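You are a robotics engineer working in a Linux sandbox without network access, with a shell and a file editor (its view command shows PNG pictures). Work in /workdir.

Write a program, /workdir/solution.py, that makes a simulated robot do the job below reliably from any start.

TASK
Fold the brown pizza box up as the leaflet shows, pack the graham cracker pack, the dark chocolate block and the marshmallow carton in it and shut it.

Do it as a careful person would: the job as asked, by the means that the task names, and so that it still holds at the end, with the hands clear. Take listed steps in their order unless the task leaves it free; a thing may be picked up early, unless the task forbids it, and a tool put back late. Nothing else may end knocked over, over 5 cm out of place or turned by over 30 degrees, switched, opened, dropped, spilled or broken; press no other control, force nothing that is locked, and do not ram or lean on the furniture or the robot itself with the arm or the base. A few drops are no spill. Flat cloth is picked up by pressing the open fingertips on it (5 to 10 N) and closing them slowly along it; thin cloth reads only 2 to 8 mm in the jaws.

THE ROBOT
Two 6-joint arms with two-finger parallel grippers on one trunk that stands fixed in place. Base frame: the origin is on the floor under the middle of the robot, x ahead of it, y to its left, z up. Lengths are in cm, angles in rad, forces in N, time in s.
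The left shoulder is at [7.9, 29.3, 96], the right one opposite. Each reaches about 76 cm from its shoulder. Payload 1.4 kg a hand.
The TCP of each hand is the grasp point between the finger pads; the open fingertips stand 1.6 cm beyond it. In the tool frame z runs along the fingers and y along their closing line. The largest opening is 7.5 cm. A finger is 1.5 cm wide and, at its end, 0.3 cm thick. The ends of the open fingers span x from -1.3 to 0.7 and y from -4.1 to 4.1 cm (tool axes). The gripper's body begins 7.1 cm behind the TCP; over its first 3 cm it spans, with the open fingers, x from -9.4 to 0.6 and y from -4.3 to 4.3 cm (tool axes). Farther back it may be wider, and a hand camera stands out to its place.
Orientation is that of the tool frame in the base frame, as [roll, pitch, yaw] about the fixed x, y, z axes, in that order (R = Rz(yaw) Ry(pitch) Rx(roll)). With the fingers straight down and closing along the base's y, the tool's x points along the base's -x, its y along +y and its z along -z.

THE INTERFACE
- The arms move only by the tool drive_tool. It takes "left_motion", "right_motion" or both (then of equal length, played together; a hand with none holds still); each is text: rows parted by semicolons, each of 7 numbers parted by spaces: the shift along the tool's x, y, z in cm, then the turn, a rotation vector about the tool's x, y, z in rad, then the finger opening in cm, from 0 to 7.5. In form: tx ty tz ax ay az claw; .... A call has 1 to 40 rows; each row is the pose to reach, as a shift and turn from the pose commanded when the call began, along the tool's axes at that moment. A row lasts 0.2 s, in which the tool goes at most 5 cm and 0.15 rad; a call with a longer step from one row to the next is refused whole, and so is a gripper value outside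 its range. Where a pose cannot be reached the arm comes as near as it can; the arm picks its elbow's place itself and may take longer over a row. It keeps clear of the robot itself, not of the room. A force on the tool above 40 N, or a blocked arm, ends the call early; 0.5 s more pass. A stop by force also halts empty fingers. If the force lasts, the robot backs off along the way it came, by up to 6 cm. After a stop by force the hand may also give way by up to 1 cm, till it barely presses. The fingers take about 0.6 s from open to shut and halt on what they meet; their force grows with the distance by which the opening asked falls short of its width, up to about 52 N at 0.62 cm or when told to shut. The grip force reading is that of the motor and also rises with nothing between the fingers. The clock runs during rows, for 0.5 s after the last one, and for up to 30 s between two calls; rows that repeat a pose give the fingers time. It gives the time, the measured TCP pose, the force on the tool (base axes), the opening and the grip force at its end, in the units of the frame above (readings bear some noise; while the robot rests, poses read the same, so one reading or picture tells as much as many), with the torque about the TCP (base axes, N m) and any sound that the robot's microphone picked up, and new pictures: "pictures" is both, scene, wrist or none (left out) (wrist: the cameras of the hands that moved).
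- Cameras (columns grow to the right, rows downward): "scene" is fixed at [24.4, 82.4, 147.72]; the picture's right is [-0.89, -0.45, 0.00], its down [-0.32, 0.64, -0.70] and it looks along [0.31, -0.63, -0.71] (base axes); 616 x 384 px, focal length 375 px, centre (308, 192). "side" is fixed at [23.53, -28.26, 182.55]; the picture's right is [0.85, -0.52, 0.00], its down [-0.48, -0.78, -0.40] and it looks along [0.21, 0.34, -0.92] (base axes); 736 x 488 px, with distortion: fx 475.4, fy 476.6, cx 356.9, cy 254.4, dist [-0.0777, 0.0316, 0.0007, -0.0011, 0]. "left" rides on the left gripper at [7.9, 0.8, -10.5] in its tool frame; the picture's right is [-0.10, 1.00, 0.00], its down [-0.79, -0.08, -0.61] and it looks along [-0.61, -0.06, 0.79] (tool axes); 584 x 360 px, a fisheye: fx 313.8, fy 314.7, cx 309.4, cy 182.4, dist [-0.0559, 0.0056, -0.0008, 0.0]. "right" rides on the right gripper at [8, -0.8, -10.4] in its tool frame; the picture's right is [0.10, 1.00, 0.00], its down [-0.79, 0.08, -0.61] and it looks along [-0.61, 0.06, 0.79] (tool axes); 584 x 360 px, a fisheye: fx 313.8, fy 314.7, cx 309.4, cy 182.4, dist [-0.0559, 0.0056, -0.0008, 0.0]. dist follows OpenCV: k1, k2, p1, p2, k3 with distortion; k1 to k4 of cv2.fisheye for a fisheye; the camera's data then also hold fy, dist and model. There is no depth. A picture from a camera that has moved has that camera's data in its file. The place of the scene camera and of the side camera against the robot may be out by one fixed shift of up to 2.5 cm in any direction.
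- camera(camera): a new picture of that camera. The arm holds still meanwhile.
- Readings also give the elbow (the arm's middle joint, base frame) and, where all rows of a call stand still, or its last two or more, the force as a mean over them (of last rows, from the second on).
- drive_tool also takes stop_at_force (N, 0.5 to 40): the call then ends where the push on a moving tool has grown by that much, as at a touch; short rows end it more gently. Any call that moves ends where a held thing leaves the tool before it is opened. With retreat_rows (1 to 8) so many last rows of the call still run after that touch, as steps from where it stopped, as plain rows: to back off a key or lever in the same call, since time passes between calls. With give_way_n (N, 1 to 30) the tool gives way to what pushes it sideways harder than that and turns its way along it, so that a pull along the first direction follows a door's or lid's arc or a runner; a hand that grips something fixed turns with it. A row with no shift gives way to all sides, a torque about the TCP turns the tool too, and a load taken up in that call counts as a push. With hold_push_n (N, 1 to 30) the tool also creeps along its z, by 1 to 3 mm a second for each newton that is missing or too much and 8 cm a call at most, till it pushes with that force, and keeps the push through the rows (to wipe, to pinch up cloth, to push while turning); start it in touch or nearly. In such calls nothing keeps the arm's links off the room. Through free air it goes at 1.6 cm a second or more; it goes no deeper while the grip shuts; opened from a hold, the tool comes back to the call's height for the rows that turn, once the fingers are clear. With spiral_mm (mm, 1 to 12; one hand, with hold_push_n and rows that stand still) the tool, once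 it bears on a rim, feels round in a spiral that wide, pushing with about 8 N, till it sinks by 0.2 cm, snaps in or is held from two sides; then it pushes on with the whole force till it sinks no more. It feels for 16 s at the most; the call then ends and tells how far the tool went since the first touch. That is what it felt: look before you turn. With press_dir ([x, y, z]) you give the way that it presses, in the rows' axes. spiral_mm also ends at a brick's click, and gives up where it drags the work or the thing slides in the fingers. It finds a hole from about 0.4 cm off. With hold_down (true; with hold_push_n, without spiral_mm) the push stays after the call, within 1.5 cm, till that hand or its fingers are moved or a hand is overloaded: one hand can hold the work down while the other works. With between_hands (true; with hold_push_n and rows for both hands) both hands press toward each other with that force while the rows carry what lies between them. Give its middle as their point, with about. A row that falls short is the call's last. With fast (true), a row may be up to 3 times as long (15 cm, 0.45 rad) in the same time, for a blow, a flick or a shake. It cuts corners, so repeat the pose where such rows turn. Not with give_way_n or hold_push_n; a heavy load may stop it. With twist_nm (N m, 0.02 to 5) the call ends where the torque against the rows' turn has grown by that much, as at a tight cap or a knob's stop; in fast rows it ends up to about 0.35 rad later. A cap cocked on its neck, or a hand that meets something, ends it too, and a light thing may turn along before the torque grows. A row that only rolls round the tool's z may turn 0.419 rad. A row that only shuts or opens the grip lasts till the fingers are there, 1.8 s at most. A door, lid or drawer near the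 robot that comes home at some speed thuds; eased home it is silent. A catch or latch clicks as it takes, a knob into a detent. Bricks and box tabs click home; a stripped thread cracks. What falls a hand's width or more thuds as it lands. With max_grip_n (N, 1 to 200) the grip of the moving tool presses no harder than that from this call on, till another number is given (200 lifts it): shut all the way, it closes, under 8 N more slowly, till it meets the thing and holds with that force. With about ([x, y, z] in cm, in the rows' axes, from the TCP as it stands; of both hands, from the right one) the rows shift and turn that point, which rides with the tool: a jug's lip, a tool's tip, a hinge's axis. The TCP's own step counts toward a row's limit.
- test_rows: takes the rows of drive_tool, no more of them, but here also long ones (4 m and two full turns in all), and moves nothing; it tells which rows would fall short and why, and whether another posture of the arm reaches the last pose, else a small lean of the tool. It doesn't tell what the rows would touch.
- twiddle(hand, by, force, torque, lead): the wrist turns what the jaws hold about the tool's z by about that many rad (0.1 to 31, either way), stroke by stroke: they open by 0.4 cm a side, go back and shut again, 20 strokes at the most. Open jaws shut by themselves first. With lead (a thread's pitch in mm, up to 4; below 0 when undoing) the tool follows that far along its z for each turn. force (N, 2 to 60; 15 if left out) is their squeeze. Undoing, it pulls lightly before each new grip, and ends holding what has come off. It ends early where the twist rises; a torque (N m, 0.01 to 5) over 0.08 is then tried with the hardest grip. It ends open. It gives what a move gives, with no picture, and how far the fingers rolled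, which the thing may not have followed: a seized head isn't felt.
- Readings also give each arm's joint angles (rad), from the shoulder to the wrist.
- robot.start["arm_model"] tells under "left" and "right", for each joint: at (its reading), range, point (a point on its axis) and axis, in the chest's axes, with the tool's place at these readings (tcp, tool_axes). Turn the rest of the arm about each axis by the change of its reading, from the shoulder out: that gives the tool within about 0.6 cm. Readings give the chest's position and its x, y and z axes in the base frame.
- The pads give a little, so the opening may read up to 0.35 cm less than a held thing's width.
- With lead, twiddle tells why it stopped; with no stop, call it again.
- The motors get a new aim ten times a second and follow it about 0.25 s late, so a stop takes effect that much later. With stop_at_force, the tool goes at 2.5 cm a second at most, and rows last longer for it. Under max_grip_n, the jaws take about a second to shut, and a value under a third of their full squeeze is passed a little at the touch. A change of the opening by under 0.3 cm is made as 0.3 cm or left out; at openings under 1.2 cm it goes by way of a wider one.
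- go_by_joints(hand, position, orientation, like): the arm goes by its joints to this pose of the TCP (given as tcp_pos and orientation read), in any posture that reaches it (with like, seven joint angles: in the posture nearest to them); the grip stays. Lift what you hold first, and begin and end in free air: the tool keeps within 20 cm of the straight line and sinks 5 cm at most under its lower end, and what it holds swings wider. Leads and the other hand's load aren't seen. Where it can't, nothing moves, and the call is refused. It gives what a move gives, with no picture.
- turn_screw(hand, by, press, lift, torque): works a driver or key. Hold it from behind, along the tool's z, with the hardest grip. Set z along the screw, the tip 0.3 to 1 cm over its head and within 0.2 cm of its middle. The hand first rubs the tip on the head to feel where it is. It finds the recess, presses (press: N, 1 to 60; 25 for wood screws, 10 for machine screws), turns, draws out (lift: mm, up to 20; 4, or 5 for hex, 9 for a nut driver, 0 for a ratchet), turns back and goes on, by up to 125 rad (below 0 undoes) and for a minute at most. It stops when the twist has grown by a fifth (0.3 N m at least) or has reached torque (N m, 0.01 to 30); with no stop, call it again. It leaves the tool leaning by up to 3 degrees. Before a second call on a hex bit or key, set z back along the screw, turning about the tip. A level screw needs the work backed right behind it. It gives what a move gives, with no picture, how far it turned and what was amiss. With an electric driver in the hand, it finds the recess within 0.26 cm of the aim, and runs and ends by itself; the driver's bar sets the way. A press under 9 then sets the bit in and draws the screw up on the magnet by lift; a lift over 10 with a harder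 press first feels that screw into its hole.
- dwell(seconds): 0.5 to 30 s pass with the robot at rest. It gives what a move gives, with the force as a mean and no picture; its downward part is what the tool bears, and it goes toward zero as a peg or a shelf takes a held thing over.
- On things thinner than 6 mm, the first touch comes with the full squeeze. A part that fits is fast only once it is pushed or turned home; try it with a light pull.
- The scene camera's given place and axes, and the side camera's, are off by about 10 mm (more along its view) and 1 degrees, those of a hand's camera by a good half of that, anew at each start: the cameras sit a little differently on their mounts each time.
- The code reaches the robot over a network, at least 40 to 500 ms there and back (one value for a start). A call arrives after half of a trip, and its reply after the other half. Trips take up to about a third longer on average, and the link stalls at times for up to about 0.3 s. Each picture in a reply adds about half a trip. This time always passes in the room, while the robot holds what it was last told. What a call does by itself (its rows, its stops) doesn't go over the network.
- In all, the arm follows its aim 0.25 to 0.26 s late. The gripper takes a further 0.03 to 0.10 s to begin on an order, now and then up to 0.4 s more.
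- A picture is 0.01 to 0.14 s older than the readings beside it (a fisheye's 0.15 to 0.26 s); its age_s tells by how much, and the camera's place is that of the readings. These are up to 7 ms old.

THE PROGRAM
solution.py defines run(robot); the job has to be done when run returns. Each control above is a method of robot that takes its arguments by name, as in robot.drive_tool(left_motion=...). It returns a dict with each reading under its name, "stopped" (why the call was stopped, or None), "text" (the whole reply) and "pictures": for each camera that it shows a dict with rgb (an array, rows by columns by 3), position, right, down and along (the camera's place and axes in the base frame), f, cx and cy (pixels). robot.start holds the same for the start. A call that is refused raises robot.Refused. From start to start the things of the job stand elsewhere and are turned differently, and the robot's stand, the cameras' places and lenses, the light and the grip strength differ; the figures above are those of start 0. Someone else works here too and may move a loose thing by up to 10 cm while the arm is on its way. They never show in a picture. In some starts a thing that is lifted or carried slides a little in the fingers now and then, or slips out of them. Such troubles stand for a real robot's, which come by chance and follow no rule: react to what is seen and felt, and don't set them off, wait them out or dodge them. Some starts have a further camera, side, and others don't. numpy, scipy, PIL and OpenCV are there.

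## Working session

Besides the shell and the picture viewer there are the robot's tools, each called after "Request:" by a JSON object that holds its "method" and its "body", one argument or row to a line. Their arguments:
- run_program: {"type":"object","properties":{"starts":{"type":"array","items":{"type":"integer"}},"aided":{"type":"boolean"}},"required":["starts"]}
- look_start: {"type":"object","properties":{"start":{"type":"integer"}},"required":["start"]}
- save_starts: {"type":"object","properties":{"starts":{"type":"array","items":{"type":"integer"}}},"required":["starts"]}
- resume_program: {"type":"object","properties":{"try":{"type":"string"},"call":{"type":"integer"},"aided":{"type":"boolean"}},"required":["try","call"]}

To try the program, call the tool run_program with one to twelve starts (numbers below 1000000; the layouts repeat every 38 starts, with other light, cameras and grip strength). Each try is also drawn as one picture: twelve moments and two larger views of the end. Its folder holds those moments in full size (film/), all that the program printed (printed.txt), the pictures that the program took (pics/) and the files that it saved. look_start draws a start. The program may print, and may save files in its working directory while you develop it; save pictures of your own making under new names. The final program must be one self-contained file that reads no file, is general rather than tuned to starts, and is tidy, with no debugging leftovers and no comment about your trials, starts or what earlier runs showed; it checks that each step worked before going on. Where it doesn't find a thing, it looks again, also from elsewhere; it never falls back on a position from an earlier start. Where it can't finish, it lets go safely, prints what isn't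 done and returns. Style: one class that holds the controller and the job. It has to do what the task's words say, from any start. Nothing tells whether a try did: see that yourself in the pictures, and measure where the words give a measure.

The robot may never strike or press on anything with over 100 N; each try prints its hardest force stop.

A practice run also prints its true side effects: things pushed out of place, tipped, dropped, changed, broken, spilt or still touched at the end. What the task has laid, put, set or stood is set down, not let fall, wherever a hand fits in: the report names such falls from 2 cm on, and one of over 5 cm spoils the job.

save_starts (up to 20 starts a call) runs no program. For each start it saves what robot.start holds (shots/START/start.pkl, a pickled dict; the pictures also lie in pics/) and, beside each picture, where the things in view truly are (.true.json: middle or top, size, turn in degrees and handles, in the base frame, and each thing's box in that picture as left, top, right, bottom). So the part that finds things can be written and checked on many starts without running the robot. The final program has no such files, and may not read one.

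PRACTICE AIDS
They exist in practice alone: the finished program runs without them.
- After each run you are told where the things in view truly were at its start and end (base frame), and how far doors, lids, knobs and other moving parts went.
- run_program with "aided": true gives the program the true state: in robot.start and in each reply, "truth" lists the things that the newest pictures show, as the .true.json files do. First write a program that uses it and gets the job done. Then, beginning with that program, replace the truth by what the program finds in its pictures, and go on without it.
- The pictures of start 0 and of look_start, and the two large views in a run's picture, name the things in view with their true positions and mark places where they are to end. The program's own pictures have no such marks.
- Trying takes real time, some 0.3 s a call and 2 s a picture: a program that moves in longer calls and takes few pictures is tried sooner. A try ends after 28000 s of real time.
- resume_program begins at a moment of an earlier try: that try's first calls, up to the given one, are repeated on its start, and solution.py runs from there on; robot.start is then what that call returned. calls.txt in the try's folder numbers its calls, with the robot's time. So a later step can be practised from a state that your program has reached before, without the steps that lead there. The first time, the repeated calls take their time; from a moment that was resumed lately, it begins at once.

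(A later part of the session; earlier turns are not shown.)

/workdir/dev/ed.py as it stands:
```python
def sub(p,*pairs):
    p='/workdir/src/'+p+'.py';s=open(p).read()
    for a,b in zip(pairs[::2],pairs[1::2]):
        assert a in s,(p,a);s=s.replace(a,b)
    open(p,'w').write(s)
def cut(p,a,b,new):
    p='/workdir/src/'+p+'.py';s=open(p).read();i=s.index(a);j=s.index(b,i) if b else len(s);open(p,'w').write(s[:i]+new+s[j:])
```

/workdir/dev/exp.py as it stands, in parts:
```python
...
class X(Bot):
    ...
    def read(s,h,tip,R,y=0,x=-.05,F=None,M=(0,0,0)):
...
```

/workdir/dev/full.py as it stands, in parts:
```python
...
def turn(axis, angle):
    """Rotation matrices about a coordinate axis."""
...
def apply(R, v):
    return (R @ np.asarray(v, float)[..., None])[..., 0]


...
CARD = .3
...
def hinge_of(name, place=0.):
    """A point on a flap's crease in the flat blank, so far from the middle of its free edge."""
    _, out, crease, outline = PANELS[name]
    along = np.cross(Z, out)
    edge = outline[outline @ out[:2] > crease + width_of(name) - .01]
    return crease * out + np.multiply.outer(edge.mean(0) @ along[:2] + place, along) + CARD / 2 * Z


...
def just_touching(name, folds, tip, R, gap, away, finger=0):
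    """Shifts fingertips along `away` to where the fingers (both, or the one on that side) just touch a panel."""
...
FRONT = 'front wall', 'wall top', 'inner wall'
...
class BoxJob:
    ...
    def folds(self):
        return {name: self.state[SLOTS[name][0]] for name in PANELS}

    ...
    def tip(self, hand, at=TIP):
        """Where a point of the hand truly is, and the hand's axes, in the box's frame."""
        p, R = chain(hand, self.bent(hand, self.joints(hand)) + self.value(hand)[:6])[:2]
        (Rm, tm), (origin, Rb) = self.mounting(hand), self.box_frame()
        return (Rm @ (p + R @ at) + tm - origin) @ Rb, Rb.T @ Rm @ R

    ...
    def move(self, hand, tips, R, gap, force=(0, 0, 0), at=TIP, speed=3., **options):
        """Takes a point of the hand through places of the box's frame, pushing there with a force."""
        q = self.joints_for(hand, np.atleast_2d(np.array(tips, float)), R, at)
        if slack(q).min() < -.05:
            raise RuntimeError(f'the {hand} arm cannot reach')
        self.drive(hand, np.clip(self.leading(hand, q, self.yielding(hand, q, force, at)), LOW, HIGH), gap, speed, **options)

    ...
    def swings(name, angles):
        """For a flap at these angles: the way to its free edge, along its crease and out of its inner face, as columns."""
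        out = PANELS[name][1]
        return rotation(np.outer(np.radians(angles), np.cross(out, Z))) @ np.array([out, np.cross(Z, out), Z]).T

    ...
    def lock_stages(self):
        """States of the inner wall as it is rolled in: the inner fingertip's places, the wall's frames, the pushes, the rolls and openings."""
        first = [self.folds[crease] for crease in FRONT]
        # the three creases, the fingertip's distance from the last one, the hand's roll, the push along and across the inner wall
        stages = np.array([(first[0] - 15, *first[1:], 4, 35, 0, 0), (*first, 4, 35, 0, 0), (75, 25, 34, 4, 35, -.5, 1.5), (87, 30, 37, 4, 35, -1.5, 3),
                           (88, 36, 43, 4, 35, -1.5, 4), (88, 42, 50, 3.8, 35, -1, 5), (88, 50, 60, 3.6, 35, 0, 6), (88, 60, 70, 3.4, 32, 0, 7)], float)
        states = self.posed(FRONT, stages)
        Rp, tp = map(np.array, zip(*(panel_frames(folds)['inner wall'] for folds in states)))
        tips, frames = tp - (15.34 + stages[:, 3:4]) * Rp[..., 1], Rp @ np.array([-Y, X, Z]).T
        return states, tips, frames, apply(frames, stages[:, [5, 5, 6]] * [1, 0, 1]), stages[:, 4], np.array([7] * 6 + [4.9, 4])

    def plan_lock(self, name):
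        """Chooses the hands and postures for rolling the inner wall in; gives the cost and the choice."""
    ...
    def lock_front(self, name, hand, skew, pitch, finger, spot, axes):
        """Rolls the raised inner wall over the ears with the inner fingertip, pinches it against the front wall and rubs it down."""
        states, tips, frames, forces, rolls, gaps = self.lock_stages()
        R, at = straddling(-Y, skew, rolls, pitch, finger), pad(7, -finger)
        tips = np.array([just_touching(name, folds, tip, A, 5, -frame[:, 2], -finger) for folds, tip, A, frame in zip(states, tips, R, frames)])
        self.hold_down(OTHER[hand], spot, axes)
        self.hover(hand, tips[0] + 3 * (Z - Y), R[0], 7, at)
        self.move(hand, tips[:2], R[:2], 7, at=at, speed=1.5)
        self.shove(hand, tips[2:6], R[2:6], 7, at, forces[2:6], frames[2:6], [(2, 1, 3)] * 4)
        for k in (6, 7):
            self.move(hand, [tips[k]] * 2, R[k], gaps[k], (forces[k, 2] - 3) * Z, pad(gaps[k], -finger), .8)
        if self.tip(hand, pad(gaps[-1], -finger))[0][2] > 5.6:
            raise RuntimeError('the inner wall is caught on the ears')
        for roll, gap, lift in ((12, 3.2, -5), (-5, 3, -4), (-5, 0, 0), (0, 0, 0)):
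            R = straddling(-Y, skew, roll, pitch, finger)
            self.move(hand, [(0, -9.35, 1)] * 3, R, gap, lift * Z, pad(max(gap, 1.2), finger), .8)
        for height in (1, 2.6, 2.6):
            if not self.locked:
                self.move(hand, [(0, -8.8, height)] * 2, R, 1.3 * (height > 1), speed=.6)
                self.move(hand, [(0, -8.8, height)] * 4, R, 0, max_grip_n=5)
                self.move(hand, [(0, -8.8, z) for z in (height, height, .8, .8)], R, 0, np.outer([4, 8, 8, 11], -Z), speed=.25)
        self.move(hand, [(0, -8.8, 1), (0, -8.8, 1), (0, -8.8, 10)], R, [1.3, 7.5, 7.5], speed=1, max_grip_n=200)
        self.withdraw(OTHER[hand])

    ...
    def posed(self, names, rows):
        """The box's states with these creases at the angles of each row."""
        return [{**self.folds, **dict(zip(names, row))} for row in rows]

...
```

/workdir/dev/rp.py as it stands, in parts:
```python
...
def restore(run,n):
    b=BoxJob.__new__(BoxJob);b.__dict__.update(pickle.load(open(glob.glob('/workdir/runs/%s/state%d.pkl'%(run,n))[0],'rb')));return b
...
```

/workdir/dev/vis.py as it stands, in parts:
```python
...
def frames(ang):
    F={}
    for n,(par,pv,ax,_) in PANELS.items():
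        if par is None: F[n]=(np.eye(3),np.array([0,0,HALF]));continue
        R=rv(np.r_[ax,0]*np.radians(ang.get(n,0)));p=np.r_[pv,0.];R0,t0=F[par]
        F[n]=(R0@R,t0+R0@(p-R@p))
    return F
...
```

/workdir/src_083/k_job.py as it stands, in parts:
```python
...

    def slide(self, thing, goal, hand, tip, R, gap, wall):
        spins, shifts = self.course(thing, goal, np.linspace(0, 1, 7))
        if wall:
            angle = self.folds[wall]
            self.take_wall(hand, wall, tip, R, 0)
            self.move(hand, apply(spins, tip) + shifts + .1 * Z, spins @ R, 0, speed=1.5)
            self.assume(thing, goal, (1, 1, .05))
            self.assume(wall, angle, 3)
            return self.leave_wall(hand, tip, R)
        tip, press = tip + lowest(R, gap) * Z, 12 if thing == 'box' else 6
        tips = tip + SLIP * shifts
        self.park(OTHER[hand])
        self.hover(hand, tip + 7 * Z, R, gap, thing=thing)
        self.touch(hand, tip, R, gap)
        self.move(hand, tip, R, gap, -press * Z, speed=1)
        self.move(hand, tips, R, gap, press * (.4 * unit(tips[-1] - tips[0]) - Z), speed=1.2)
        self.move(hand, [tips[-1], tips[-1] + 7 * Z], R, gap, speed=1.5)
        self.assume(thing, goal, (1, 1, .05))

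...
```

```bash
cd /workdir; python3 - <<'E'
import glob,re
for d in sorted(glob.glob('runs/083_*')):
    o=[]
    for ln in open(d+'/moves.txt'):
        m=re.match(r'#\d+ (\w) slide \[(.*?)\] at \[(.*?)\].*g0\.[1-9]',ln)
        if m:
            a,b=([float(x) for x in s.split()] for s in m.groups()[1:]);o.append('%.1f,%.1f,%.1f'%tuple(y-x for x,y in zip(a,b)))
    print(d[-2:],*o[:9])
E
grep -h "passed its limit\|was blocked" runs/08[1-3]_*/log.txt | grep TROUBLE | sed 's/TROUBLE the//; s/(the readings.*measured one//; s/; the commanded pose is now the measured one//' | cut -c1-190; cat > dev/e35.py <<'E'
from ed import *
sub('g_front',"""        \"\"\"States of the inner wall as it is rolled in: the inner fingertip's places, the wall's frames, the pushes, the rolls and openings.\"\"\"
""","""        \"\"\"States of the inner wall as it is rolled in: the inner fingertip's places, the wall's frames, the pushes, the rolls and openings.

        An inner wall that is curled already would dive outside the ears; then the outer fingertip stands the front wall up first.
        \"\"\"
""","""        return states, tips, frames, apply(frames, stages[:, [5, 5, 6]] * [1, 0, 1]), stages[:, 4], np.array([7] * 6 + [4.9, 4])
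""","""        if self.curled():
            angles = np.r_[first[0] - 12, np.linspace(first[0], 90, 5)]
            states[:6], frames[:6], stages[:6, 4:] = self.posed(FRONT[:1], angles[:, None]), self.swings('front wall', angles), (58, 0, 2)
            tips[:6] = hinge_of('front wall') + frames[:6] @ (4.5, 0, -CARD / 2) + 7 * turn(0, np.radians(58)) @ Y
        return states, tips, frames, apply(frames, stages[:, [5, 5, 6]] * [1, 0, 1]), stages[:, 4], np.array([7] * 6 + [4.9, 4])

    def curled(self):
        return self.folds['wall top'] + self.folds['inner wall'] > 65
""","""        tips = np.array([just_touching(name, folds, tip, A, 5, -frame[:, 2], -finger) for folds, tip, A, frame in zip(states, tips, R, frames)])
""","""        for k in range(6 * self.curled(), len(tips)):
            tips[k] = just_touching(name, states[k], tips[k], R[k], 5, -frames[k, :, 2], -finger)
""","""        for height in (1, 2.6, 2.6):
""","""        if self.readings[hand + '_finger_gap'] > 2.5:
            raise RuntimeError('the inner wall stands across the fingers')
        for height in (1, 2.6, 2.6):
""")
sub('k_job' if 'def slide' in open('../src/k_job.py').read() else 'j_shut',"""            self.move(hand, apply(spins, tip) + shifts + .1 * Z, spins @ R, 0, speed=1.5)
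""","""            tips = apply(spins, tip) + shifts + .1 * Z
            self.move(hand, tips, spins @ R, 0, speed=1.5)
            self.move(hand, tips[-1] + .8 * np.clip(tips[-1] - self.tip(hand)[0], -1.5, 1.5) * [1, 1, 0], spins[-1] @ R, 0, speed=1)
""")
E
cd dev; python e35.py; bash build.sh; cat > t76.py <<'E'
from rp import *
for n in (391,430,447,629,862):
    b=restore('083_start89',n);r=b.plan_lock('inner wall');print(n,b.box,[round(b.folds[k]) for k in FRONT],r[:5])
print(b.lock_stages()[1])
E
python t76.py
```

```text
81 0.4,-0.1,0.0 0.0,-0.1,0.1 -0.2,0.0,0.0
85 -0.3,-0.4,0.2 0.4,-0.1,0.0 0.2,0.0,0.1 0.0,0.1,0.2 0.2,0.4,0.0
86 0.3,-0.5,0.2 -0.3,-0.4,0.0 -0.1,0.0,0.1 -0.3,-0.3,-0.1
87 0.5,-0.3,0.0 0.4,-0.2,0.0 0.5,-0.2,0.1 0.4,0.0,0.0 0.4,-0.1,0.0 0.5,-0.1,0.0 0.5,0.0,0.0 0.5,-0.2,0.1 0.5,-0.1,0.1
88 0.1,0.0,0.2 -0.1,0.3,0.1 0.2,0.2,0.1 -0.6,0.0,0.0 -0.1,-0.4,0.2
89 0.3,0.1,0.1 0.0,0.2,0.1 -0.1,0.1,0.0 -0.1,0.2,-0.2 -0.2,0.0,0.0 0.1,0.2,0.1 1.2,-0.4,0.2
90 0.3,-0.4,0.4 -0.1,0.3,-0.1 -0.2,-0.1,0.1
91 0.7,-0.1,0.2 -0.2,0.0,0.0 -0.2,0.1,0.1
92 0.2,0.2,0.1 -0.1,0.0,0.1 -0.1,0.1,0.1
94 1.1,0.0,0.3 -0.2,0.0,0.0 0.1,0.0,-0.1 -0.2,0.0,0.2 -0.3,-0.1,0.0
95 0.6,-0.9,0.6 0.8,-0.4,0.4 0.2,-0.3,0.6 0.9,0.0,0.3 0.1,-0.2,0.6 0.7,-0.4,0.2 1.1,-0.3,0.5 1.5,-0.3,0.5 0.0,0.1,0.0
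96 -0.2,0.1,-0.1 -0.1,-0.2,-0.1
#304    right arm stopped: stopped in row 1 (right hand): the arm was blocked (hand on something outside) ['crease:1311', 'shove:690', 'move:675'] | 45.1 9.7 y21 t0 ns=85 fs=110 nfe=-1 nbe=-
#65    right arm stopped: stopped in row 10 (right hand): the force on the tool passed its limit at 50 N  ['slide:1873', 'move:675', 'drive:49'] | 49.0 10.1 y21 t0 
#276    right arm stopped: stopped in row 6 (right hand): the arm was blocked (hand on something outside) ['crease:1336', 'shove:709', 'move:694'] | 44.3 7.7 y-11 t0 ns=88 fs=115 nfe=-12 nbe
#153    left arm stopped: stopped in row 8 (left hand): the arm was blocked (hand on something outside) ['start_flap:1212', 'press:1229', 'drive:2123'] | 40.3 7.5 y20 t0 ns=82 nfe=-1 nbe=-1
#375    right arm stopped: stopped in row 2 (left hand): the force on the tool passed its limit at 40 N  ['lock_front:1496', 'move:694', 'drive:2123'] | 40.0 11.4 y1 t1 ns=90 fs=90 nfe=90 ff
#343    right arm stopped: stopped in row 3 (right hand): the force on the tool passed its limit at 40 N  ['raise_flap:1283', 'move:694', 'drive:2123'] | 44.1 11.4 y-8 t0 ns=66 fs=11
#386    right arm stopped: stopped in row 3 (right hand): the force on the tool passed its limit at 93 N  ['raise_flap:1282', 'move:694', 'drive:2123'] | 44.3 11.3 y-8 t0 ns=65 fs=8
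#525    right arm stopped: stopped in row 6 (right hand): the arm was blocked (hand on something outside) ['crease:1336', 'shove:709', 'move:694'] | 43.3 12.2 y-12 t0 ns=88 fs=112 nfe=-12 nb
#577    right arm stopped: stopped in row 29 (right hand): the force on the tool passed its limit at 45 N  ['start_flap:1219', 'press:1229', 'drive:2123'] | 41.8 13.1 y-13 t0 ns=88 fs=85 nfe
391 [40.  10.3 -0. ] [52, 43, 71] (np.float64(1.9491487944820611), 'right', np.float64(0.0), np.float64(5.0), np.float64(-1.0))
430 [40.  10.9  0. ] [50, 37, 104] (np.float64(2.025469885427958), 'right', np.float64(0.0), np.float64(5.0), np.float64(-1.0))
447 [40.  10.8  0. ] [47, 36, 66] (np.float64(1.9707203132807045), 'right', np.float64(0.0), np.float64(5.0), np.float64(-1.0))
629 [42.2  8.8  0.2] [50, 32, 61] (np.float64(2.9297875599330254), 'right', np.float64(0.0), np.float64(5.0), np.float64(-1.0))
862 [42.3  9.5  0. ] [47, 31, 65] (np.float64(2.048287789039248), 'right', np.float64(0.0), np.float64(5.0), np.float64(-1.0))
[[ 0.  -9.2  8.6]
 [ 0.  -8.6  9.3]
 [ 0.  -7.9  9.8]
 [ 0.  -7.2 10.2]
 [ 0.  -6.4 10.5]
 [ 0.  -5.6 10.6]
 [ 0.  -5.4  5. ]
 [ 0.  -6.1  3.9]]
```

```bash
cd /workdir; ls; ls src dev | head -100; wc -l src/*.py dev/full.py solution.py
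```

```text
dev
pics
runs
shots
solution.py
src
src_081
src_082
src_083
src_old
start0
view
dev:
__pycache__
aid.py
body.pkl
build.sh
cal37.pkl
cam.py
dry.py
dryall.sh
e1.py
e20.py
e21.py
e22.py
e23.py
e24.py
e25.py
e26.py
e27.py
e28.py
e29.py
e30.py
e31.py
e32.py
e33.py
e34.py
e35.py
ed.py
exp.py
exp0.py
full.py
geom.py
kin.py
last.sh
lib.py
maps0.pkl
maps1.pkl
mkaid.sh
mont.py
old_full.py
pairs.pkl
rect.py
rp.py
stiff.pkl
summ.py
sweep37.pkl
t1.py
t10.py
t11.py
t12.py
t13.py
t14.py
t15.py
t2.py
t20.py
t21.py
t22.py
t23.py
t24.py
t25.py
t26.py
t27.py
t28.py
t29.py
t3.py
t30.py
t31.py
t32.py
t33.py
t34.py
t35.py
t36.py
t37.py
t38.py
t39.py
t4.py
t40.py
t41.py
t42.py
t43.py
t44.py
t45.py
t46.py
t47.py
t48.py
t49.py
t5.py
t50.py
t51.py
t52.py
t53.py
t54.py
t55.py
t56.py
t57.py
t58.py
t6.py
t60.py
t61.py
t62.py
t63.py
   319 src/a_head.py
   107 src/b_view.py
   366 src/c_rig.py
   366 src/d_see.py
   205 src/e_fold.py
    46 src/f_ears.py
   126 src/g_front.py
   111 src/h_lid.py
   134 src/i_pack.py
    85 src/j_shut.py
   228 src/k_job.py
  2093 dev/full.py
  2174 solution.py
  6360 total
```

```bash
cd /workdir; cat src/a_head.py src/c_rig.py
```

```text
"""Folds a pizza box from its flat blank, packs three snacks in it and shuts it.

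Lengths are in cm, forces in N, creases in degrees. The box's frame has its origin on the table under the
middle of the base, y toward the lid, x toward the far side and z up.
"""
import re
from contextlib import suppress
from itertools import combinations, product

import cv2
import numpy as np
from scipy.spatial import ConvexHull
from scipy.spatial.transform import Rotation

# ---------------------------------------------------------------- the robot

HANDS = ('left', 'right')
OTHER = {'left': 'right', 'right': 'left'}
SIGN = {'left': -1, 'right': 1}
CHEST = np.array([6., 0, 96])
UPPER, FORE, WRIST, FLANGE = 26.4, (24.5, 6.0), 7.4, (4.4, 0.0, 16.63)
LOW = np.array([-2.58, -1.54, 0.035, -1.536, 0.035, -2.06])
HIGH = np.array([3.02, 2.06, 3.05, 1.536, 3.107, 2.06])
STIFF = np.array([80., 80, 80, 10, 10, 10])
FLEX = .1
MOST_LAG, MOST_TWIST = 11., .32
TOOL = np.array([[0., 0, 1], [0, 1, 0], [-1, 0, 0]])
TIP = np.array([-.05, 0, 1.6])
X, Y, Z = np.eye(3)
DOWN = np.diag([1., -1, -1])


def turn(axis, angle):
    """Rotation matrices about a coordinate axis."""
    c, s = np.cos(angle), np.sin(angle)
    i, j = (axis + 1) % 3, (axis + 2) % 3
    R = np.zeros(np.shape(angle) + (3, 3))
    R[..., axis, axis] = 1
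    R[..., i, i], R[..., j, j], R[..., j, i], R[..., i, j] = c, c, s, -s
    return R


def rotation(vector):
    vector = np.array(vector, float)
    return Rotation.from_rotvec(vector.reshape(-1, 3)).as_matrix().reshape(vector.shape + (3,))


def rotvec(R):
    return Rotation.from_matrix(np.reshape(R, (-1, 3, 3))).as_rotvec().reshape(np.shape(R)[:-1])


def apply(R, v):
    return (R @ np.asarray(v, float)[..., None])[..., 0]


def length(v):
    return np.linalg.norm(v, axis=-1)


def unit(v):
    return v / (length(v)[..., None] + 1e-12)


def grid(*values):
    """All combinations of the values, one flat array for each."""
    return [a.ravel().astype(float) for a in np.meshgrid(*values, indexing='ij')]


def leaning(lean, toward, camera):
    """Axes of a hand that points down, its camera at one bearing, and is then leaned toward another."""
    lean, toward, camera = np.radians(np.broadcast_arrays(lean, toward, camera))
    return turn(2, toward) @ turn(1, lean) @ turn(2, camera - toward) @ DOWN


def chain(hand, q):
    """TCP, tool axes, and each joint's origin and axis."""
    s = SIGN[hand]
    R0 = turn(2, s * q[..., 0])
    R1 = R0 @ turn(1, q[..., 1])
    R2 = R1 @ turn(1, q[..., 2] - np.pi / 2)
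    R3 = R2 @ turn(1, q[..., 3])
    R = R3 @ turn(2, s * (np.pi / 2 - q[..., 4])) @ turn(0, s * q[..., 5]) @ TOOL
    shoulder = CHEST - 30 * s * Y + 2 * R0[..., 0]
    elbow = shoulder + UPPER * R1[..., 2]
    wrist = elbow + FORE[0] * R2[..., 0] + FORE[1] * R2[..., 2]
    flange = wrist + WRIST * R3[..., 0]
    origins = np.stack([shoulder - 2 * R0[..., 0], shoulder, elbow, wrist, flange, flange], -2)
    axes = np.stack([s * R0[..., 2], R0[..., 1], R0[..., 1], R0[..., 1], -s * R3[..., 2], s * R[..., 2]], -2)
    return flange + apply(R, FLANGE), R, origins, axes


def inverse(hand, p, R):
    """Joint angles of a pose; beyond the reach, the elbow's angle falls far below its range."""
    s = SIGN[hand]
    w = p - apply(R, FLANGE) - CHEST + 30 * s * Y
    swing = np.arctan2(w[..., 1], w[..., 0])
    M = turn(2, -swing) @ R @ TOOL.T
    pitch = np.arctan2(-M[..., 2, 0], M[..., 0, 0])
    yaw = np.arcsin(np.clip(M[..., 1, 0], -1, 1))
    roll = np.arctan2(-M[..., 1, 2], M[..., 1, 1])
    out = np.hypot(w[..., 0], w[..., 1]) - 2 - WRIST * np.cos(pitch)
    up = w[..., 2] + WRIST * np.sin(pitch)
    fore = np.hypot(*FORE)
    c = (out ** 2 + up ** 2 - UPPER ** 2 - fore ** 2) / (2 * UPPER * fore)
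    bend = np.arccos(np.clip(c, -1, 1))
    shoulder = np.arctan2(out, up) - np.arctan2(fore * np.sin(bend), UPPER + fore * np.cos(bend))
    elbow = bend + np.arctan2(FORE[1], FORE[0])
    wrist = pitch - shoulder - elbow + np.pi / 2
    return np.stack([s * swing, shoulder, np.where(c < 1, elbow, -c), wrist, np.pi / 2 - s * yaw, s * roll], -1)


def slack(q):
    """How far the joints are from their ends; a nearly straight elbow counts as an end."""
    return np.minimum(np.minimum(q - LOW, HIGH - q).min(-1), .5 * (q[..., 2] - .45))


def finger_section(depth):
    """Least x, greatest x and thickness of a finger, so far behind its tip."""
    return -.8 - .78 * depth, .7 + 0 * depth, np.minimum(.3 + .23 * depth, 1.4)


def finger_balls():
    balls = []
    for depth, count in ((.3, 2), (1.2, 3), (2.4, 3), (3.8, 3), (5.4, 4), (7.2, 4)):
        low, high, thick = finger_section(depth)
        r = thick / 2 + .1
        balls += [(x, side * thick / 2, 1.6 - depth, r) for x in np.linspace(low + r, high - r, count) for side in (-1, 1)]
    return np.array(balls)


FINGERS = finger_balls()
PALM = np.array([(x, y, -9, 2.1) for x in (-7.4, -4.4, -1.4) for y in (-2.4, 2.4)] + [(-8.6, y, -6.4, 1.2) for y in (-4.6, 4.6)]
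                + [(-4.4, 0, -13, 3.3), (3.5, 0, -12, 1.3), (8.7, 0, -12, 2.2)])
# balls round the links: how many joints lie before the link, the place in its frame, the radius
LINKS = np.array([(2, 0, 0, 13.2, 4.6), (2, 0, 0, 19.8, 4.6), (2, 0, -.5, 26.4, 5.2)] + [(3, x, 0, z, 4.1) for x, z in ((6, 4), (12, 6), (19, 5.6), (25, 6))]
                 + [(4, 1.8, 0, 1, 4.5), (4, 5, 0, 7.3, 3.3), (4, 8.5, 0, 7.3, 3.4), (4, 7.4, 0, 2.5, 3.2), (4, 7.4, 0, -1, 3.4)])
RADII = np.r_[FINGERS[:, 3], PALM[:, 3], LINKS[:, 4]]
IS_FINGER = np.arange(len(RADII)) < len(FINGERS)
IS_ROOT = np.flatnonzero(FINGERS[:, 2] < -3)
LANDMARKS = [0, len(FINGERS) + len(PALM) - 1, len(RADII) - 1]
# the costs of a plan
EASY, COLLIDING, HOPELESS = 6, 20, 40


def arm_balls(hand, q, gap):
    """Middles of the balls, with RADII, that wrap the fingers, the hand and the arm."""
    p, R, origins, _ = chain(hand, q)
    joint = LINKS[:, 0].astype(int) - 1
    pitches = (np.cumsum(q[..., 1:4], -1) - [0, np.pi / 2, np.pi / 2])[..., joint - 1]
    links = origins[..., joint, :] + apply(turn(1, pitches), LINKS[:, 1:4]) @ turn(2, -SIGN[hand] * q[..., 0])
    spread = np.r_[np.sign(FINGERS[:, 1]), np.zeros(len(PALM))][:, None] * Y / 2
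    local = np.r_[FINGERS, PALM][:, :3] + np.asarray(gap, float)[..., None, None] * spread
    return np.concatenate([p[..., None, :] + local @ np.swapaxes(R, -1, -2), links], -2)


def distance_to_block(points, block):
    middle, R, half = block
    d = np.abs((points - middle) @ R) - half
    return length(np.maximum(d, 0)) + np.minimum(d.max(-1), 0)


def clear_of_trunk(balls):
    """Free space between the robot's body and a hand and forearm, less what they should keep."""
    blocks = ((0, 0, 82), (16.5, 45, 5.5)), ((-6, 0, 100), (8, 13, 60)), ((6, 30, 92), (8, 7, 7)), ((6, -30, 92), (8, 7, 7))
    outer = np.r_[:len(RADII) - len(LINKS), -7:0]
    return np.min([(distance_to_block(balls[..., outer, :], (middle, np.eye(3), half)) - RADII[outer]).min(-1) for middle, half in blocks], 0) - .3


# ---------------------------------------------------------------- the blank

CARD = .3


def mirrored(outline, x=1, y=1):
    return (np.array(outline) * [x, y])[::x * y]


def rectangle(half_width, start, end):
    return np.array([(-half_width, start), (half_width, start), (half_width, end), (-half_width, end)])


SIDE = [(8.65, -8.82), (14.15, -8.82), (14.15, 8.82), (8.65, 8.82)]
EAR = [(8.95, 8.82), (14.0, 8.82), (14.0, 12.9), (13.1, 14.7), (8.95, 14.7)]
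WING = [(8.17, 15.3), (9.3, 15.75), (10.9, 17.1), (12.2, 18.9), (12.95, 20.6), (12.95, 29.7), (8.17, 31.4)]
# name: parent, the way from its crease to its free edge, the crease's place along that way, outline; all lying flat
PANELS = {
    'base': (None, Y, 0, rectangle(8.65, -9.15, 9.15)),
    'near side': ('base', -X, 8.65, mirrored(SIDE, x=-1)),
    'far side': ('base', X, 8.65, mirrored(SIDE)),
    'near front ear': ('near side', -Y, 8.82, mirrored(EAR, -1, -1)),
    'far front ear': ('far side', -Y, 8.82, mirrored(EAR, y=-1)),
    'near back ear': ('near side', Y, 8.82, mirrored(EAR, x=-1)),
    'far back ear': ('far side', Y, 8.82, mirrored(EAR)),
    'front wall': ('base', -Y, 9.15, rectangle(8.75, -14.66, -9.15)),
    'wall top': ('front wall', -Y, 14.66, rectangle(8.3, -15.34, -14.66)),
    'inner wall': ('wall top', -Y, 15.34, rectangle(8.25, -20.8, -15.34)),
    'back wall': ('base', Y, 9.16, rectangle(8.75, 9.16, 14.67)),
    'lid': ('back wall', Y, 14.67, rectangle(8.3, 14.67, 32)),
    'near wing': ('lid', -X, 8.17, mirrored(WING, x=-1)),
    'far wing': ('lid', X, 8.17, mirrored(WING)),
    'lid flap': ('lid', Y, 32, np.array([(-7.7, 32), (7.7, 32), (6.6, 36.8), (-6.6, 36.8)]))}


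def panel_frames(folds):
    """For each panel, R and t that take a point of its middle plane, as it lay flat, to the box's frame."""
    frames = {}
    for name, (parent, out, crease, _) in PANELS.items():
        if parent is None:
            frames[name] = np.eye(3), CARD / 2 * Z
            continue
        R = turn(int(out[0] != 0), (out[1] - out[0]) * np.radians(folds[name]))
        Rp, tp = frames[parent]
        frames[name] = Rp @ R, tp + Rp @ (crease * (out - R @ out))
    return frames


def width_of(name):
    _, out, crease, outline = PANELS[name]
    return (outline @ out[:2]).max() - crease


def hinge_of(name, place=0.):
    """A point on a flap's crease in the flat blank, so far from the middle of its free edge."""
    _, out, crease, outline = PANELS[name]
    along = np.cross(Z, out)
    edge = outline[outline @ out[:2] > crease + width_of(name) - .01]
    return crease * out + np.multiply.outer(edge.mean(0) @ along[:2] + place, along) + CARD / 2 * Z


def pinching(name, states, point, bearing, finger):
    """Fingertip places and axes, for each state (second axis), of hands (first axis) that pinch a panel.

    The fingertips are at a point of the flat blank and come from a bearing in its plane.
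    """
    R, t = map(np.array, zip(*(panel_frames(folds)[name] for folds in states)))
    flat = turn(2, np.radians(bearing)) @ turn(1, np.pi / 2) @ turn(2, finger * np.pi / 2) @ DOWN
    return apply(R, np.asarray(point, float)[..., None, :]) + t, R @ flat[..., None, :, :]


def outside(outline, points):
    """How far points lie outside a convex outline; below zero within it."""
    along = np.roll(outline, -1, 0) - outline
    normals = unit(np.c_[along[:, 1], -along[:, 0]])
    return (points[..., :2] @ normals.T - (outline * normals).sum(1)).max(-1)


def finger_rims(gap, finger, depth):
    """Points on the long edges of both fingers, or of the one on that side, from the middle of the tip."""
    low, high, thick = finger_section(depth)
    return np.concatenate([np.c_[x, side * (gap / 2 + y), 1.6 - depth] for x in (low, high) for y in (0 * thick, thick)
                           for side in ((finger,) if finger else (-1, 1))]) - TIP - finger * gap / 2 * Y


def just_touching(name, folds, tip, R, gap, away, finger=0):
    """Shifts fingertips along `away` to where the fingers (both, or the one on that side) just touch a panel."""
    rims = finger_rims(gap, finger, np.arange(0, 6, .12))
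    Rp, tp = panel_frames(folds)[name]
    shifts = np.arange(4, -2, -.05)
    points = (tip + rims @ R.T + shifts[:, None, None] * away - tp) @ Rp
    hit = ((np.abs(points[..., 2]) < CARD / 2 + .03) & (outside(PANELS[name][3], points) < 0)).any(1)
    return tip + away * (shifts[hit.argmax()] if hit.any() else 0)


LID = 'back wall', 'lid', 'lid flap'
FRONT = 'front wall', 'wall top', 'inner wall'
LID_OVER = 97, 23, -30
LIFT_GAP, EAR_GAP, HOOK_GAP = 5., 4., 1.6
# how much farther fingertips go than the thing that they drag
SLIP = 1.2
# how far from its edge the inner finger stands while a flap is squeezed, how far the hand then rolls, and the places along the flap
SQUEEZES = {'near side': (6.7, 28, (0, -4, 4)), 'far side': (6.7, 28, (0, -4, 4)), 'inner wall': (5.6, 34, (-2, 2)), 'lid flap': (6, 30, (0, -3, 3))}
# where the blank is held down while a side is lifted, while it is creased and while the front is folded, each with a cost
LIFT_HOLDS = {'near side': [(3, 0, 0), (6, 0, .3), (4, 3, .5), (4, -3, .5)], 'far side': [(-1, 0, 0), (-3, 0, .2), (-2, -4, .5), (-2, 4, .5)]}
CREASE_HOLDS = [(0, -13, 0), (0, 13, 0), (0, 18, .2), (0, -18, .2)]
FRONT_HOLDS = [(0, 3, 0), (-3, 3, .1), (3, 3, .1), (0, 5, .5)]
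# the way of the fingertips that stop the box while its lid is pushed over, from the front wall out and up past the flap; the hand's rolls
STOP_WAY, STOP_ROLLS = np.array([(0, -9.7, 3.5), (0, -14.5, 6), (0, -14.5, 15), (0, -11, 22)]), np.array([40, 40, 15, -10])


def pad(gap, finger):
    """The middle of the inner edge of one fingertip, in the tool's frame."""
    return TIP + (np.asarray(finger) * gap / 2)[..., None] * Y


def straddling(out, skew, roll, pitch, finger):
    """Axes of a hand with one finger on the side `out`: turned about the vertical, leaned outward, then toward its camera."""
    bearing = np.arctan2(out[1], out[0]) + np.radians(skew) + finger * np.pi / 2
    return turn(2, bearing) @ turn(0, finger * np.radians(roll)) @ turn(1, np.radians(pitch)) @ DOWN


def lowest(R, gap=0, finger=0):
    """How far the lowest corner of the shut fingertips, or of one finger, lies under their middle."""
    return -(finger_rims(gap, finger, np.zeros(1)) @ R[2]).min()


def poor_catch(R, out):
    """A cost for a finger's pad that would ride over a flat edge, or hang over it, rather than catch it."""
    rims = np.array([(x, 0, -depth) for depth in (0, 4.) for x in finger_section(depth)[:2]]) @ np.swapaxes(R, -1, -2)
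    lead, height = -(rims @ out), rims[..., 2]
    low = height[:, :2].argmin(1)
    rows = np.arange(len(R))
    lead, height = lead - lead[rows, low][:, None], height - height[rows, low][:, None]
    blunt = np.where(height[rows, 1 - low] > .08, lead[rows, 1 - low] - .3 * height[rows, 1 - low], 0)
    overhang = (lead[:, 2:] / np.maximum(height[:, 2:], .1)).max(1)
    return (10 * np.maximum(blunt, 0)) ** 2 + (np.maximum(overhang, 0) / .2) ** 2


def overhang(R, way):
    """How far a finger's long edges lean that way, for each cm of height."""
    edges = np.array([(0, 0, -1), (-.78, 0, -1)]) @ np.swapaxes(R, -1, -2)
    return (edges @ way / np.maximum(edges[..., 2], .1)).max(-1)


# places of the box at which both hands work well, and the place for snacks that lie in their way
STATION, PACKING_STATION, STORE = (41, 8, 0), (43, 7, .1), (43, -31, 0)
# in the order of packing: half sizes; the middle's y in the box as it passes the rim, as it lands and at the end
SNACKS = {'dark chocolate block': (np.array([5.5, 1.9, .85]), (-3.7, -3.9, -3.9)),
          'marshmallow carton': (np.array([6, 1.9, 1.3]), (1.6, 1.6, -.7)),
          'graham cracker pack': (np.array([6.25, 2.7, 1.1]), (4.6, 5.5, 4.8))}

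class BoxJob:
    """Moves the arms, keeps track of the box and the things round it, and does the job."""

    def __init__(self, robot):
        self.robot = robot
        self.readings = dict(robot.start)
< truncated lines 327-429 >
...     Rm, tm = self.mounting(hand)
        return (arm_balls(hand, q + self.value(hand)[:6], gap) @ Rm.T + tm).astype(np.float32)

    def panel_blocks(self, folds, above=.6):
        origin, Rb = self.box_frame()
        blocks = {}
        for name, (R, t) in panel_frames(folds).items():
            low, high = PANELS[name][3].min(0), PANELS[name][3].max(0)
            middle = R @ np.r_[(low + high) / 2, 0] + t
            if middle[2] > above:
                blocks[name] = origin + Rb @ middle, Rb @ R, np.r_[high - low, CARD] / 2
        return blocks

    def room(self, balls, folds=None, touching=()):
        """Free space around an arm, less what it should keep; the fingers may touch the table and what is named."""
        above = balls[..., 2] - RADII - self.table - .5
        least = np.minimum(above[..., ~IS_FINGER].min(-1), 2 * above[..., IS_ROOT].min(-1))
        least = np.minimum(least, clear_of_trunk(balls))
        for name, block in {**self.things, **self.panel_blocks(folds or self.folds)}.items():
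            free = distance_to_block(balls, block) - RADII - np.where(IS_FINGER, -.5, .5)
            least = np.minimum(least, (free[..., ~IS_FINGER] if name in touching else free).min(-1))
        return least

    @staticmethod
    def apart(a, b):
        """Free space between the balls of two arms, less what they should keep."""
        squares = (a * a).sum(-1)[..., :, None] + (b * b).sum(-1)[..., None, :] - 2 * a @ np.swapaxes(b, -1, -2)
        keep = np.float32(RADII + np.repeat([.4, 1, 2.4], [len(FINGERS), len(PALM), len(LINKS)]))
        return (np.sqrt(np.maximum(squares, 0)) - (keep[:, None] + keep)).min((-1, -2))

    def postures(self, hand, tips, R, gap, cost=0., states=(None,), touching=(), force=(0, 0, 0), at=TIP, best=250, stepwise=False, firm=25):
        """Ranks unlike ways to hold the hand (first axis) on a path (second axis); gives their numbers, costs and balls.

        The hand keeps clear of the box in all the states, or stepwise in the one for each place of the path.
        `firm` is the cost of a posture in which the soft joints cannot bring up the force.
        """
        q = self.joints_for(hand, np.asarray(tips, float), R if R.ndim == 4 else R[:, None], at)
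        lead = self.yielding(hand, q, force, at)
        share = self.bearable(hand, q, lead)
        aim = q + lead * share[..., None]
        margin = np.minimum(slack(q), slack(aim)).min(1)
        cost = cost + sum(2.5 * (length(q[:, 0] - old) < .3) for which, old in self.tried if which == hand)
        cost = cost + firm * (1 - share.min(1)) ** 2 + 4 * np.maximum(0, 1 - margin / .2) ** 2 + np.where(margin < .03, np.inf, 0)
        kept = np.argsort(cost)[:1200]
        kept = kept[cost[kept] < HOPELESS]
        if not len(kept):
            return kept, cost[kept], np.zeros((0, q.shape[1], len(RADII), 3))
        balls = self.balls(hand, q[kept], gap)
        free = np.min([self.room(balls[:, k:k + 1] if stepwise else balls, folds, touching).min(1) for k, folds in enumerate(states)], 0)
        if np.any(force):
            free = np.minimum(free, clear_of_trunk(arm_balls(hand, aim[kept], gap)).min(1))
        cost = cost[kept] + self.tightness(free, 2)
        order = np.argsort(cost)
        kinds = (balls[order][:, [0, -1]][:, :, LANDMARKS] // 3).reshape(len(order), -1)
        order = order[np.sort(np.unique(kinds, axis=0, return_index=True)[1])][:best]
        return kept[order], cost[order], balls[order]

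    @staticmethod
    def tightness(free, ample):
        return 4 * np.maximum(0, 1 - free / ample) ** 2 + np.where(free < 0, COLLIDING, 0)

    def best_pair(self, first, second):
        """The cheapest two postures in which each arm goes its path clear of the other, that stands at its path's end."""
        best, (numbers, costs, others) = (HOPELESS, None, None), second
        for number, cost, balls in zip(*first):
            totals, free = cost + costs, np.full(len(costs), 3.)
            for mine, theirs in [(k, -1) for k in range(len(balls))[::-1]] + [(-1, k) for k in range(others.shape[1] - 1)]:
                left = totals + self.tightness(free, 3) < best[0]
                free[left] = np.minimum(free[left], self.apart(balls[mine], others[left, theirs]))
            totals += self.tightness(free, 3)
            if totals.min(initial=np.inf) < best[0]:
                best = totals.min(), number, numbers[totals.argmin()]
        return best

    @staticmethod
    def cheapest(options):
        return min(options, key=lambda option: option[0], default=(np.inf,))

    def route(self, hand, goal, gap):
        """Joint angles that lead through free air to the goal, or None."""
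        start, other = self.joints(hand), OTHER[hand]
        still = self.balls(other, self.joints(other), self.gap[other])

        def free(q):
            balls = self.balls(hand, q, gap)
            return np.minimum(np.minimum(self.room(balls), self.apart(balls, still)), balls[..., 0, 2] - self.table - 1)

        def line(a, b):
            return np.linspace(a, b, 2 + int(np.abs(b - a).max() / .06))[1:]

        def passes(path):
            near = np.minimum(ends[0] + 4 * length(path - start), ends[1] + 4 * length(path - goal))
            return (free(path) > np.minimum(2, near) - .3).all()

        ends = free(np.array([start, goal]))
        if ends[1] < -.5:
            return None
        if passes(line(start, goal)):
            return line(start, goal)
        for spread in (.15, .3, .6):
            vias = start + self.chance.random((300, 1)) * (goal - start) + self.chance.normal(0, spread, (300, 6))
            vias = vias[(slack(vias) > .05) & (free(vias) > 3)]
            for via in vias[np.argsort(length(vias - start) + length(vias - goal))][:60]:
                path = np.r_[line(start, via), line(via, goal)]
                if passes(path):
                    return path
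        return None

    # ------------------------------------------------------------ moving

    def take_bearing(self, hand):
        """Makes the pose that the arm is commanded to known, by commanding one."""
        p, R = self.read_pose(hand)
        self.call('go_by_joints', hand=hand, position=[float(v) for v in p + .5 * Z], like=self.readings[hand + '_joint angles'],
                  orientation=self.readings[hand + '_orientation'])
        self.aim[hand] = p + .5 * Z, R

    def drive(self, hand, q, gaps, speed, **options):
        """Commands the poses of these joint angles, one after the other, at about `speed` cm a row."""
        self.follow(hand, zip(*chain(hand, q)[:2], np.broadcast_to(gaps, len(q))), speed, **options)

    def follow(self, hand, poses, speed, **options):
        """Commands places, axes and openings. Card that slides out from between open fingers stops the arms, but is no trouble."""
        (p0, R0), gap0, rows = self.aim.get(hand) or self.read_pose(hand), self.gap[hand] or self.readings[hand + '_finger_gap'], []
        for p, R, gap in poses:
            swing = rotvec(R0.T @ R)
            count = int(max(length(p - p0) / speed, length(swing) / min(.14, speed / 15), min(4, abs(gap - gap0) / speed / 1.5))) + 1
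            rows += [(p0 + t * (p - p0), R0 @ rotation(t * swing), gap and gap0 + t * (gap - gap0)) for t in np.arange(1, count + 1) / count]
            p0, R0, gap0 = p, R, gap
        for first in range(0, len(rows), 40):
            part, aims, other = rows[first:first + 40], dict(self.aim), OTHER[hand]
            p0, R0 = self.aim.pop(hand, None) or self.read_pose(hand)
            text = '; '.join(' '.join(f'{v:.4f}' for v in (*(p - p0) @ R0, *rotvec(R0.T @ R), gap)) for p, R, gap in part)
            reply = self.call('drive_tool', **{hand + '_motion': text}, **options)
            self.gap[hand] = part[-1][2]
            if reply['stopped']:
                self.aim.clear()
                slid = re.search(r'row (\d+).*left the tool', reply['stopped'])
                rest = rows[first + int(slid[1]) - 1:] if slid else []
                if rest and rest[0][2]:
                    if other in self.busy and other in aims:
                        self.take_bearing(other)
                        self.follow(other, [(*aims[other], self.gap[other])], 1.5)
                    self.take_bearing(hand)
                    self.gap[hand] = rest[0][2]
                    return self.follow(hand, rest, speed, **options)
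            if reply['stopped'] or 'out of reach' in reply['text']:
                raise RuntimeError(f'the {hand} arm stopped: {reply["stopped"] or "out of reach"}')
            if hand in aims:
                self.aim[hand] = part[-1][:2]

    def move(self, hand, tips, R, gap, force=(0, 0, 0), at=TIP, speed=3., **options):
        """Takes a point of the hand through places of the box's frame, pushing there with a force."""
        q = self.joints_for(hand, np.atleast_2d(np.array(tips, float)), R, at)
        if slack(q).min() < -.05:
            raise RuntimeError(f'the {hand} arm cannot reach')
        self.drive(hand, np.clip(self.leading(hand, q, self.yielding(hand, q, force, at)), LOW, HIGH), gap, speed, **options)

    def pinch(self, hand, tips, R, gaps=0, force=(0, 0, 0), finger=0):
        """Shuts the fingers on card, by way of these openings of the finger on that side, and feels if it is there."""
        gaps = np.broadcast_to(gaps, len(tips))
        self.move(hand, tips, R, gaps * (gaps > 1), force, pad(gaps, finger), 1, max_grip_n=45)
        if self.readings[hand + '_finger_gap'] < .08:
            raise RuntimeError(f'the {hand} fingers have missed the card')

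    def shove(self, hand, tips, R, gap, at, forces, frames, limits, speed=.8):
        """Pushes through places one at a time, learning from each miss what more force it takes, in turning frames."""
        learnt = np.zeros(3)
        for tip, axes, force, frame, limit in zip(tips, np.broadcast_to(R, (len(tips), 3, 3)), forces, frames, np.array(limits)):
            for _ in range(3):
                learnt = np.clip(learnt, -limit, limit)
                self.move(hand, tip, axes, gap, force + frame @ learnt, at, speed)
                give = self.yielding(hand, self.joints(hand), np.eye(3), at)
                miss = tip - self.tip(hand, at)[0]
                learnt = learnt + .8 * np.linalg.solve(100 / (1 + FLEX) * (give * STIFF) @ give.T, miss) @ frame
                if miss @ frame[:, 2] < 1.2:
                    break
        return force + frame @ np.clip(learnt, -limit, limit)

    def travel(self, hand, goal, gap):
        """Goes through free air, empty-handed, to these joint angles; the other arm makes way if it has to."""
        if hand not in self.aim or length(self.aim[hand][0] - self.read_pose(hand)[0]) > 3:
            self.take_bearing(hand)
        path = self.route(hand, goal, max(gap, self.gap[hand]))
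        if path is None and OTHER[hand] not in self.busy:
            self.busy.add(hand)
            self.park(OTHER[hand])
            self.busy.discard(hand)
            path = self.route(hand, goal, max(gap, self.gap[hand]))
        if path is None:
            raise RuntimeError(f'no free way for the {hand} arm')
        self.drive(hand, np.r_[path[(len(path) - 1) % 2::2], [goal]], gap, 4.8, max_grip_n=200)

    def choose_parking(self):
        """For each arm, the resting posture that hides the least of the table from the fixed cameras."""
        swing, shoulder = grid((-.5, -.8, -1.1, -1.4), (-.1, -.45, -.8))
        q = np.c_[swing, shoulder, 1.7 - .5 * shoulder, np.tile([1.3, 1.57, -.45], (len(swing), 1))]
        spots = np.transpose(grid(range(24, 66, 4), range(-36, 52, 4), self.table))
        for hand in HANDS:
            balls = self.balls(hand, q, 7.5)
            cost = 9 * (self.room(balls) < 1) - .03 * (swing + shoulder)
            for camera in self.fixed:
                eye = self.cameras[camera]['pose'][0]
                cost += (length(np.cross(balls[:, :, None] - eye, unit(spots - eye))) < RADII[:, None]).any(1).mean(1)
            self.parked[hand] = q[cost.argmin()]

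    def park(self, *hands):
        for hand in hands:
            if length(self.joints(hand) - self.parked[hand]) > .2:
                self.travel(hand, self.parked[hand], self.gap[hand])

    def glance(self, hand, thing):
        """Tells if a thing still lies where it did, as far as a hand's camera sees it; a doubt is not raised twice."""
        self.assume(thing, doubt=(.3, .3, .012) if thing == 'box' else (.8, .8, .1))
        if self.fit(self.picture(hand), thing) >= 0 or self.busy or length(self.value(thing) - self.doubted) < 2.5:
            return True
        self.doubted = self.value(thing)
        return False

    def hover(self, hand, tip, R, gap, at=TIP, thing='box'):
        """Goes to a place over the work, and checks from there that it still lies where it did."""
        self.travel(hand, self.joints_for(hand, np.array(tip, float), R, at), gap)
        if not self.glance(hand, thing):
            raise RuntimeError(f'the {thing} is not where it was')
        self.tried.append((hand, self.joints(hand)))

    def touch(self, hand, tip, R, gap, at=TIP):
        """Sets the fingertips down gently on a place."""
        self.move(hand, tip + Z, R, gap, at=at)
        self.move(hand, tip - .4 * Z, R, gap, at=at, speed=.6)

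    def withdraw(self, hand, height=9):
        """Lifts a hand off the work, slantwise if the other arm is in the way."""
        (tip, R), other = self.tip(hand), OTHER[hand]
        ways = np.c_[(*grid((0, -3, 3, -6, 6), (0, -3, 3, -6, 6)), np.full(25, max(height - tip[2], 2)))]
        q = self.joints_for(hand, tip + Z + np.multiply.outer([.3, .6, 1], ways - Z), R)
        balls = self.balls(hand, q, self.gap[hand])
        free = np.minimum(self.apart(balls, self.balls(other, self.joints(other), self.gap[other])), self.room(balls) + 1)
        way = ways[(np.minimum(np.minimum(free, 20 * slack(q)), 2).min(0) - .05 * length(ways)).argmax()]
        self.move(hand, [tip + .8 * Z, tip + way], R, self.gap[hand])
        self.busy.discard(hand)

    def release(self):
        """Sets down and lets go of whatever the hands hold, and lifts them clear."""
        self.call('dwell', seconds=.5)
        for hand in sorted(HANDS, key=lambda hand: hand in self.busy):
            (tip, R), width = self.tip(hand), self.readings[hand + '_finger_gap']
            if tip[2] > 26 or length(self.joints(hand) - self.parked[hand]) < .2:
                continue
            if not self.gap[hand] and width > 3:
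                with suppress(RuntimeError):
                    self.move(hand, np.r_[tip[:2], .8], R, 0, speed=1, stop_at_force=10)
            with suppress(RuntimeError):
                self.drive(hand, self.joints(hand)[None], 7.5 if self.gap[hand] else np.clip(width + 1.5, 4.5, 7.5) * (width > .08), .5)
            with suppress(RuntimeError):
                self.withdraw(hand, tip[2] + 8)
        self.busy.clear()
```

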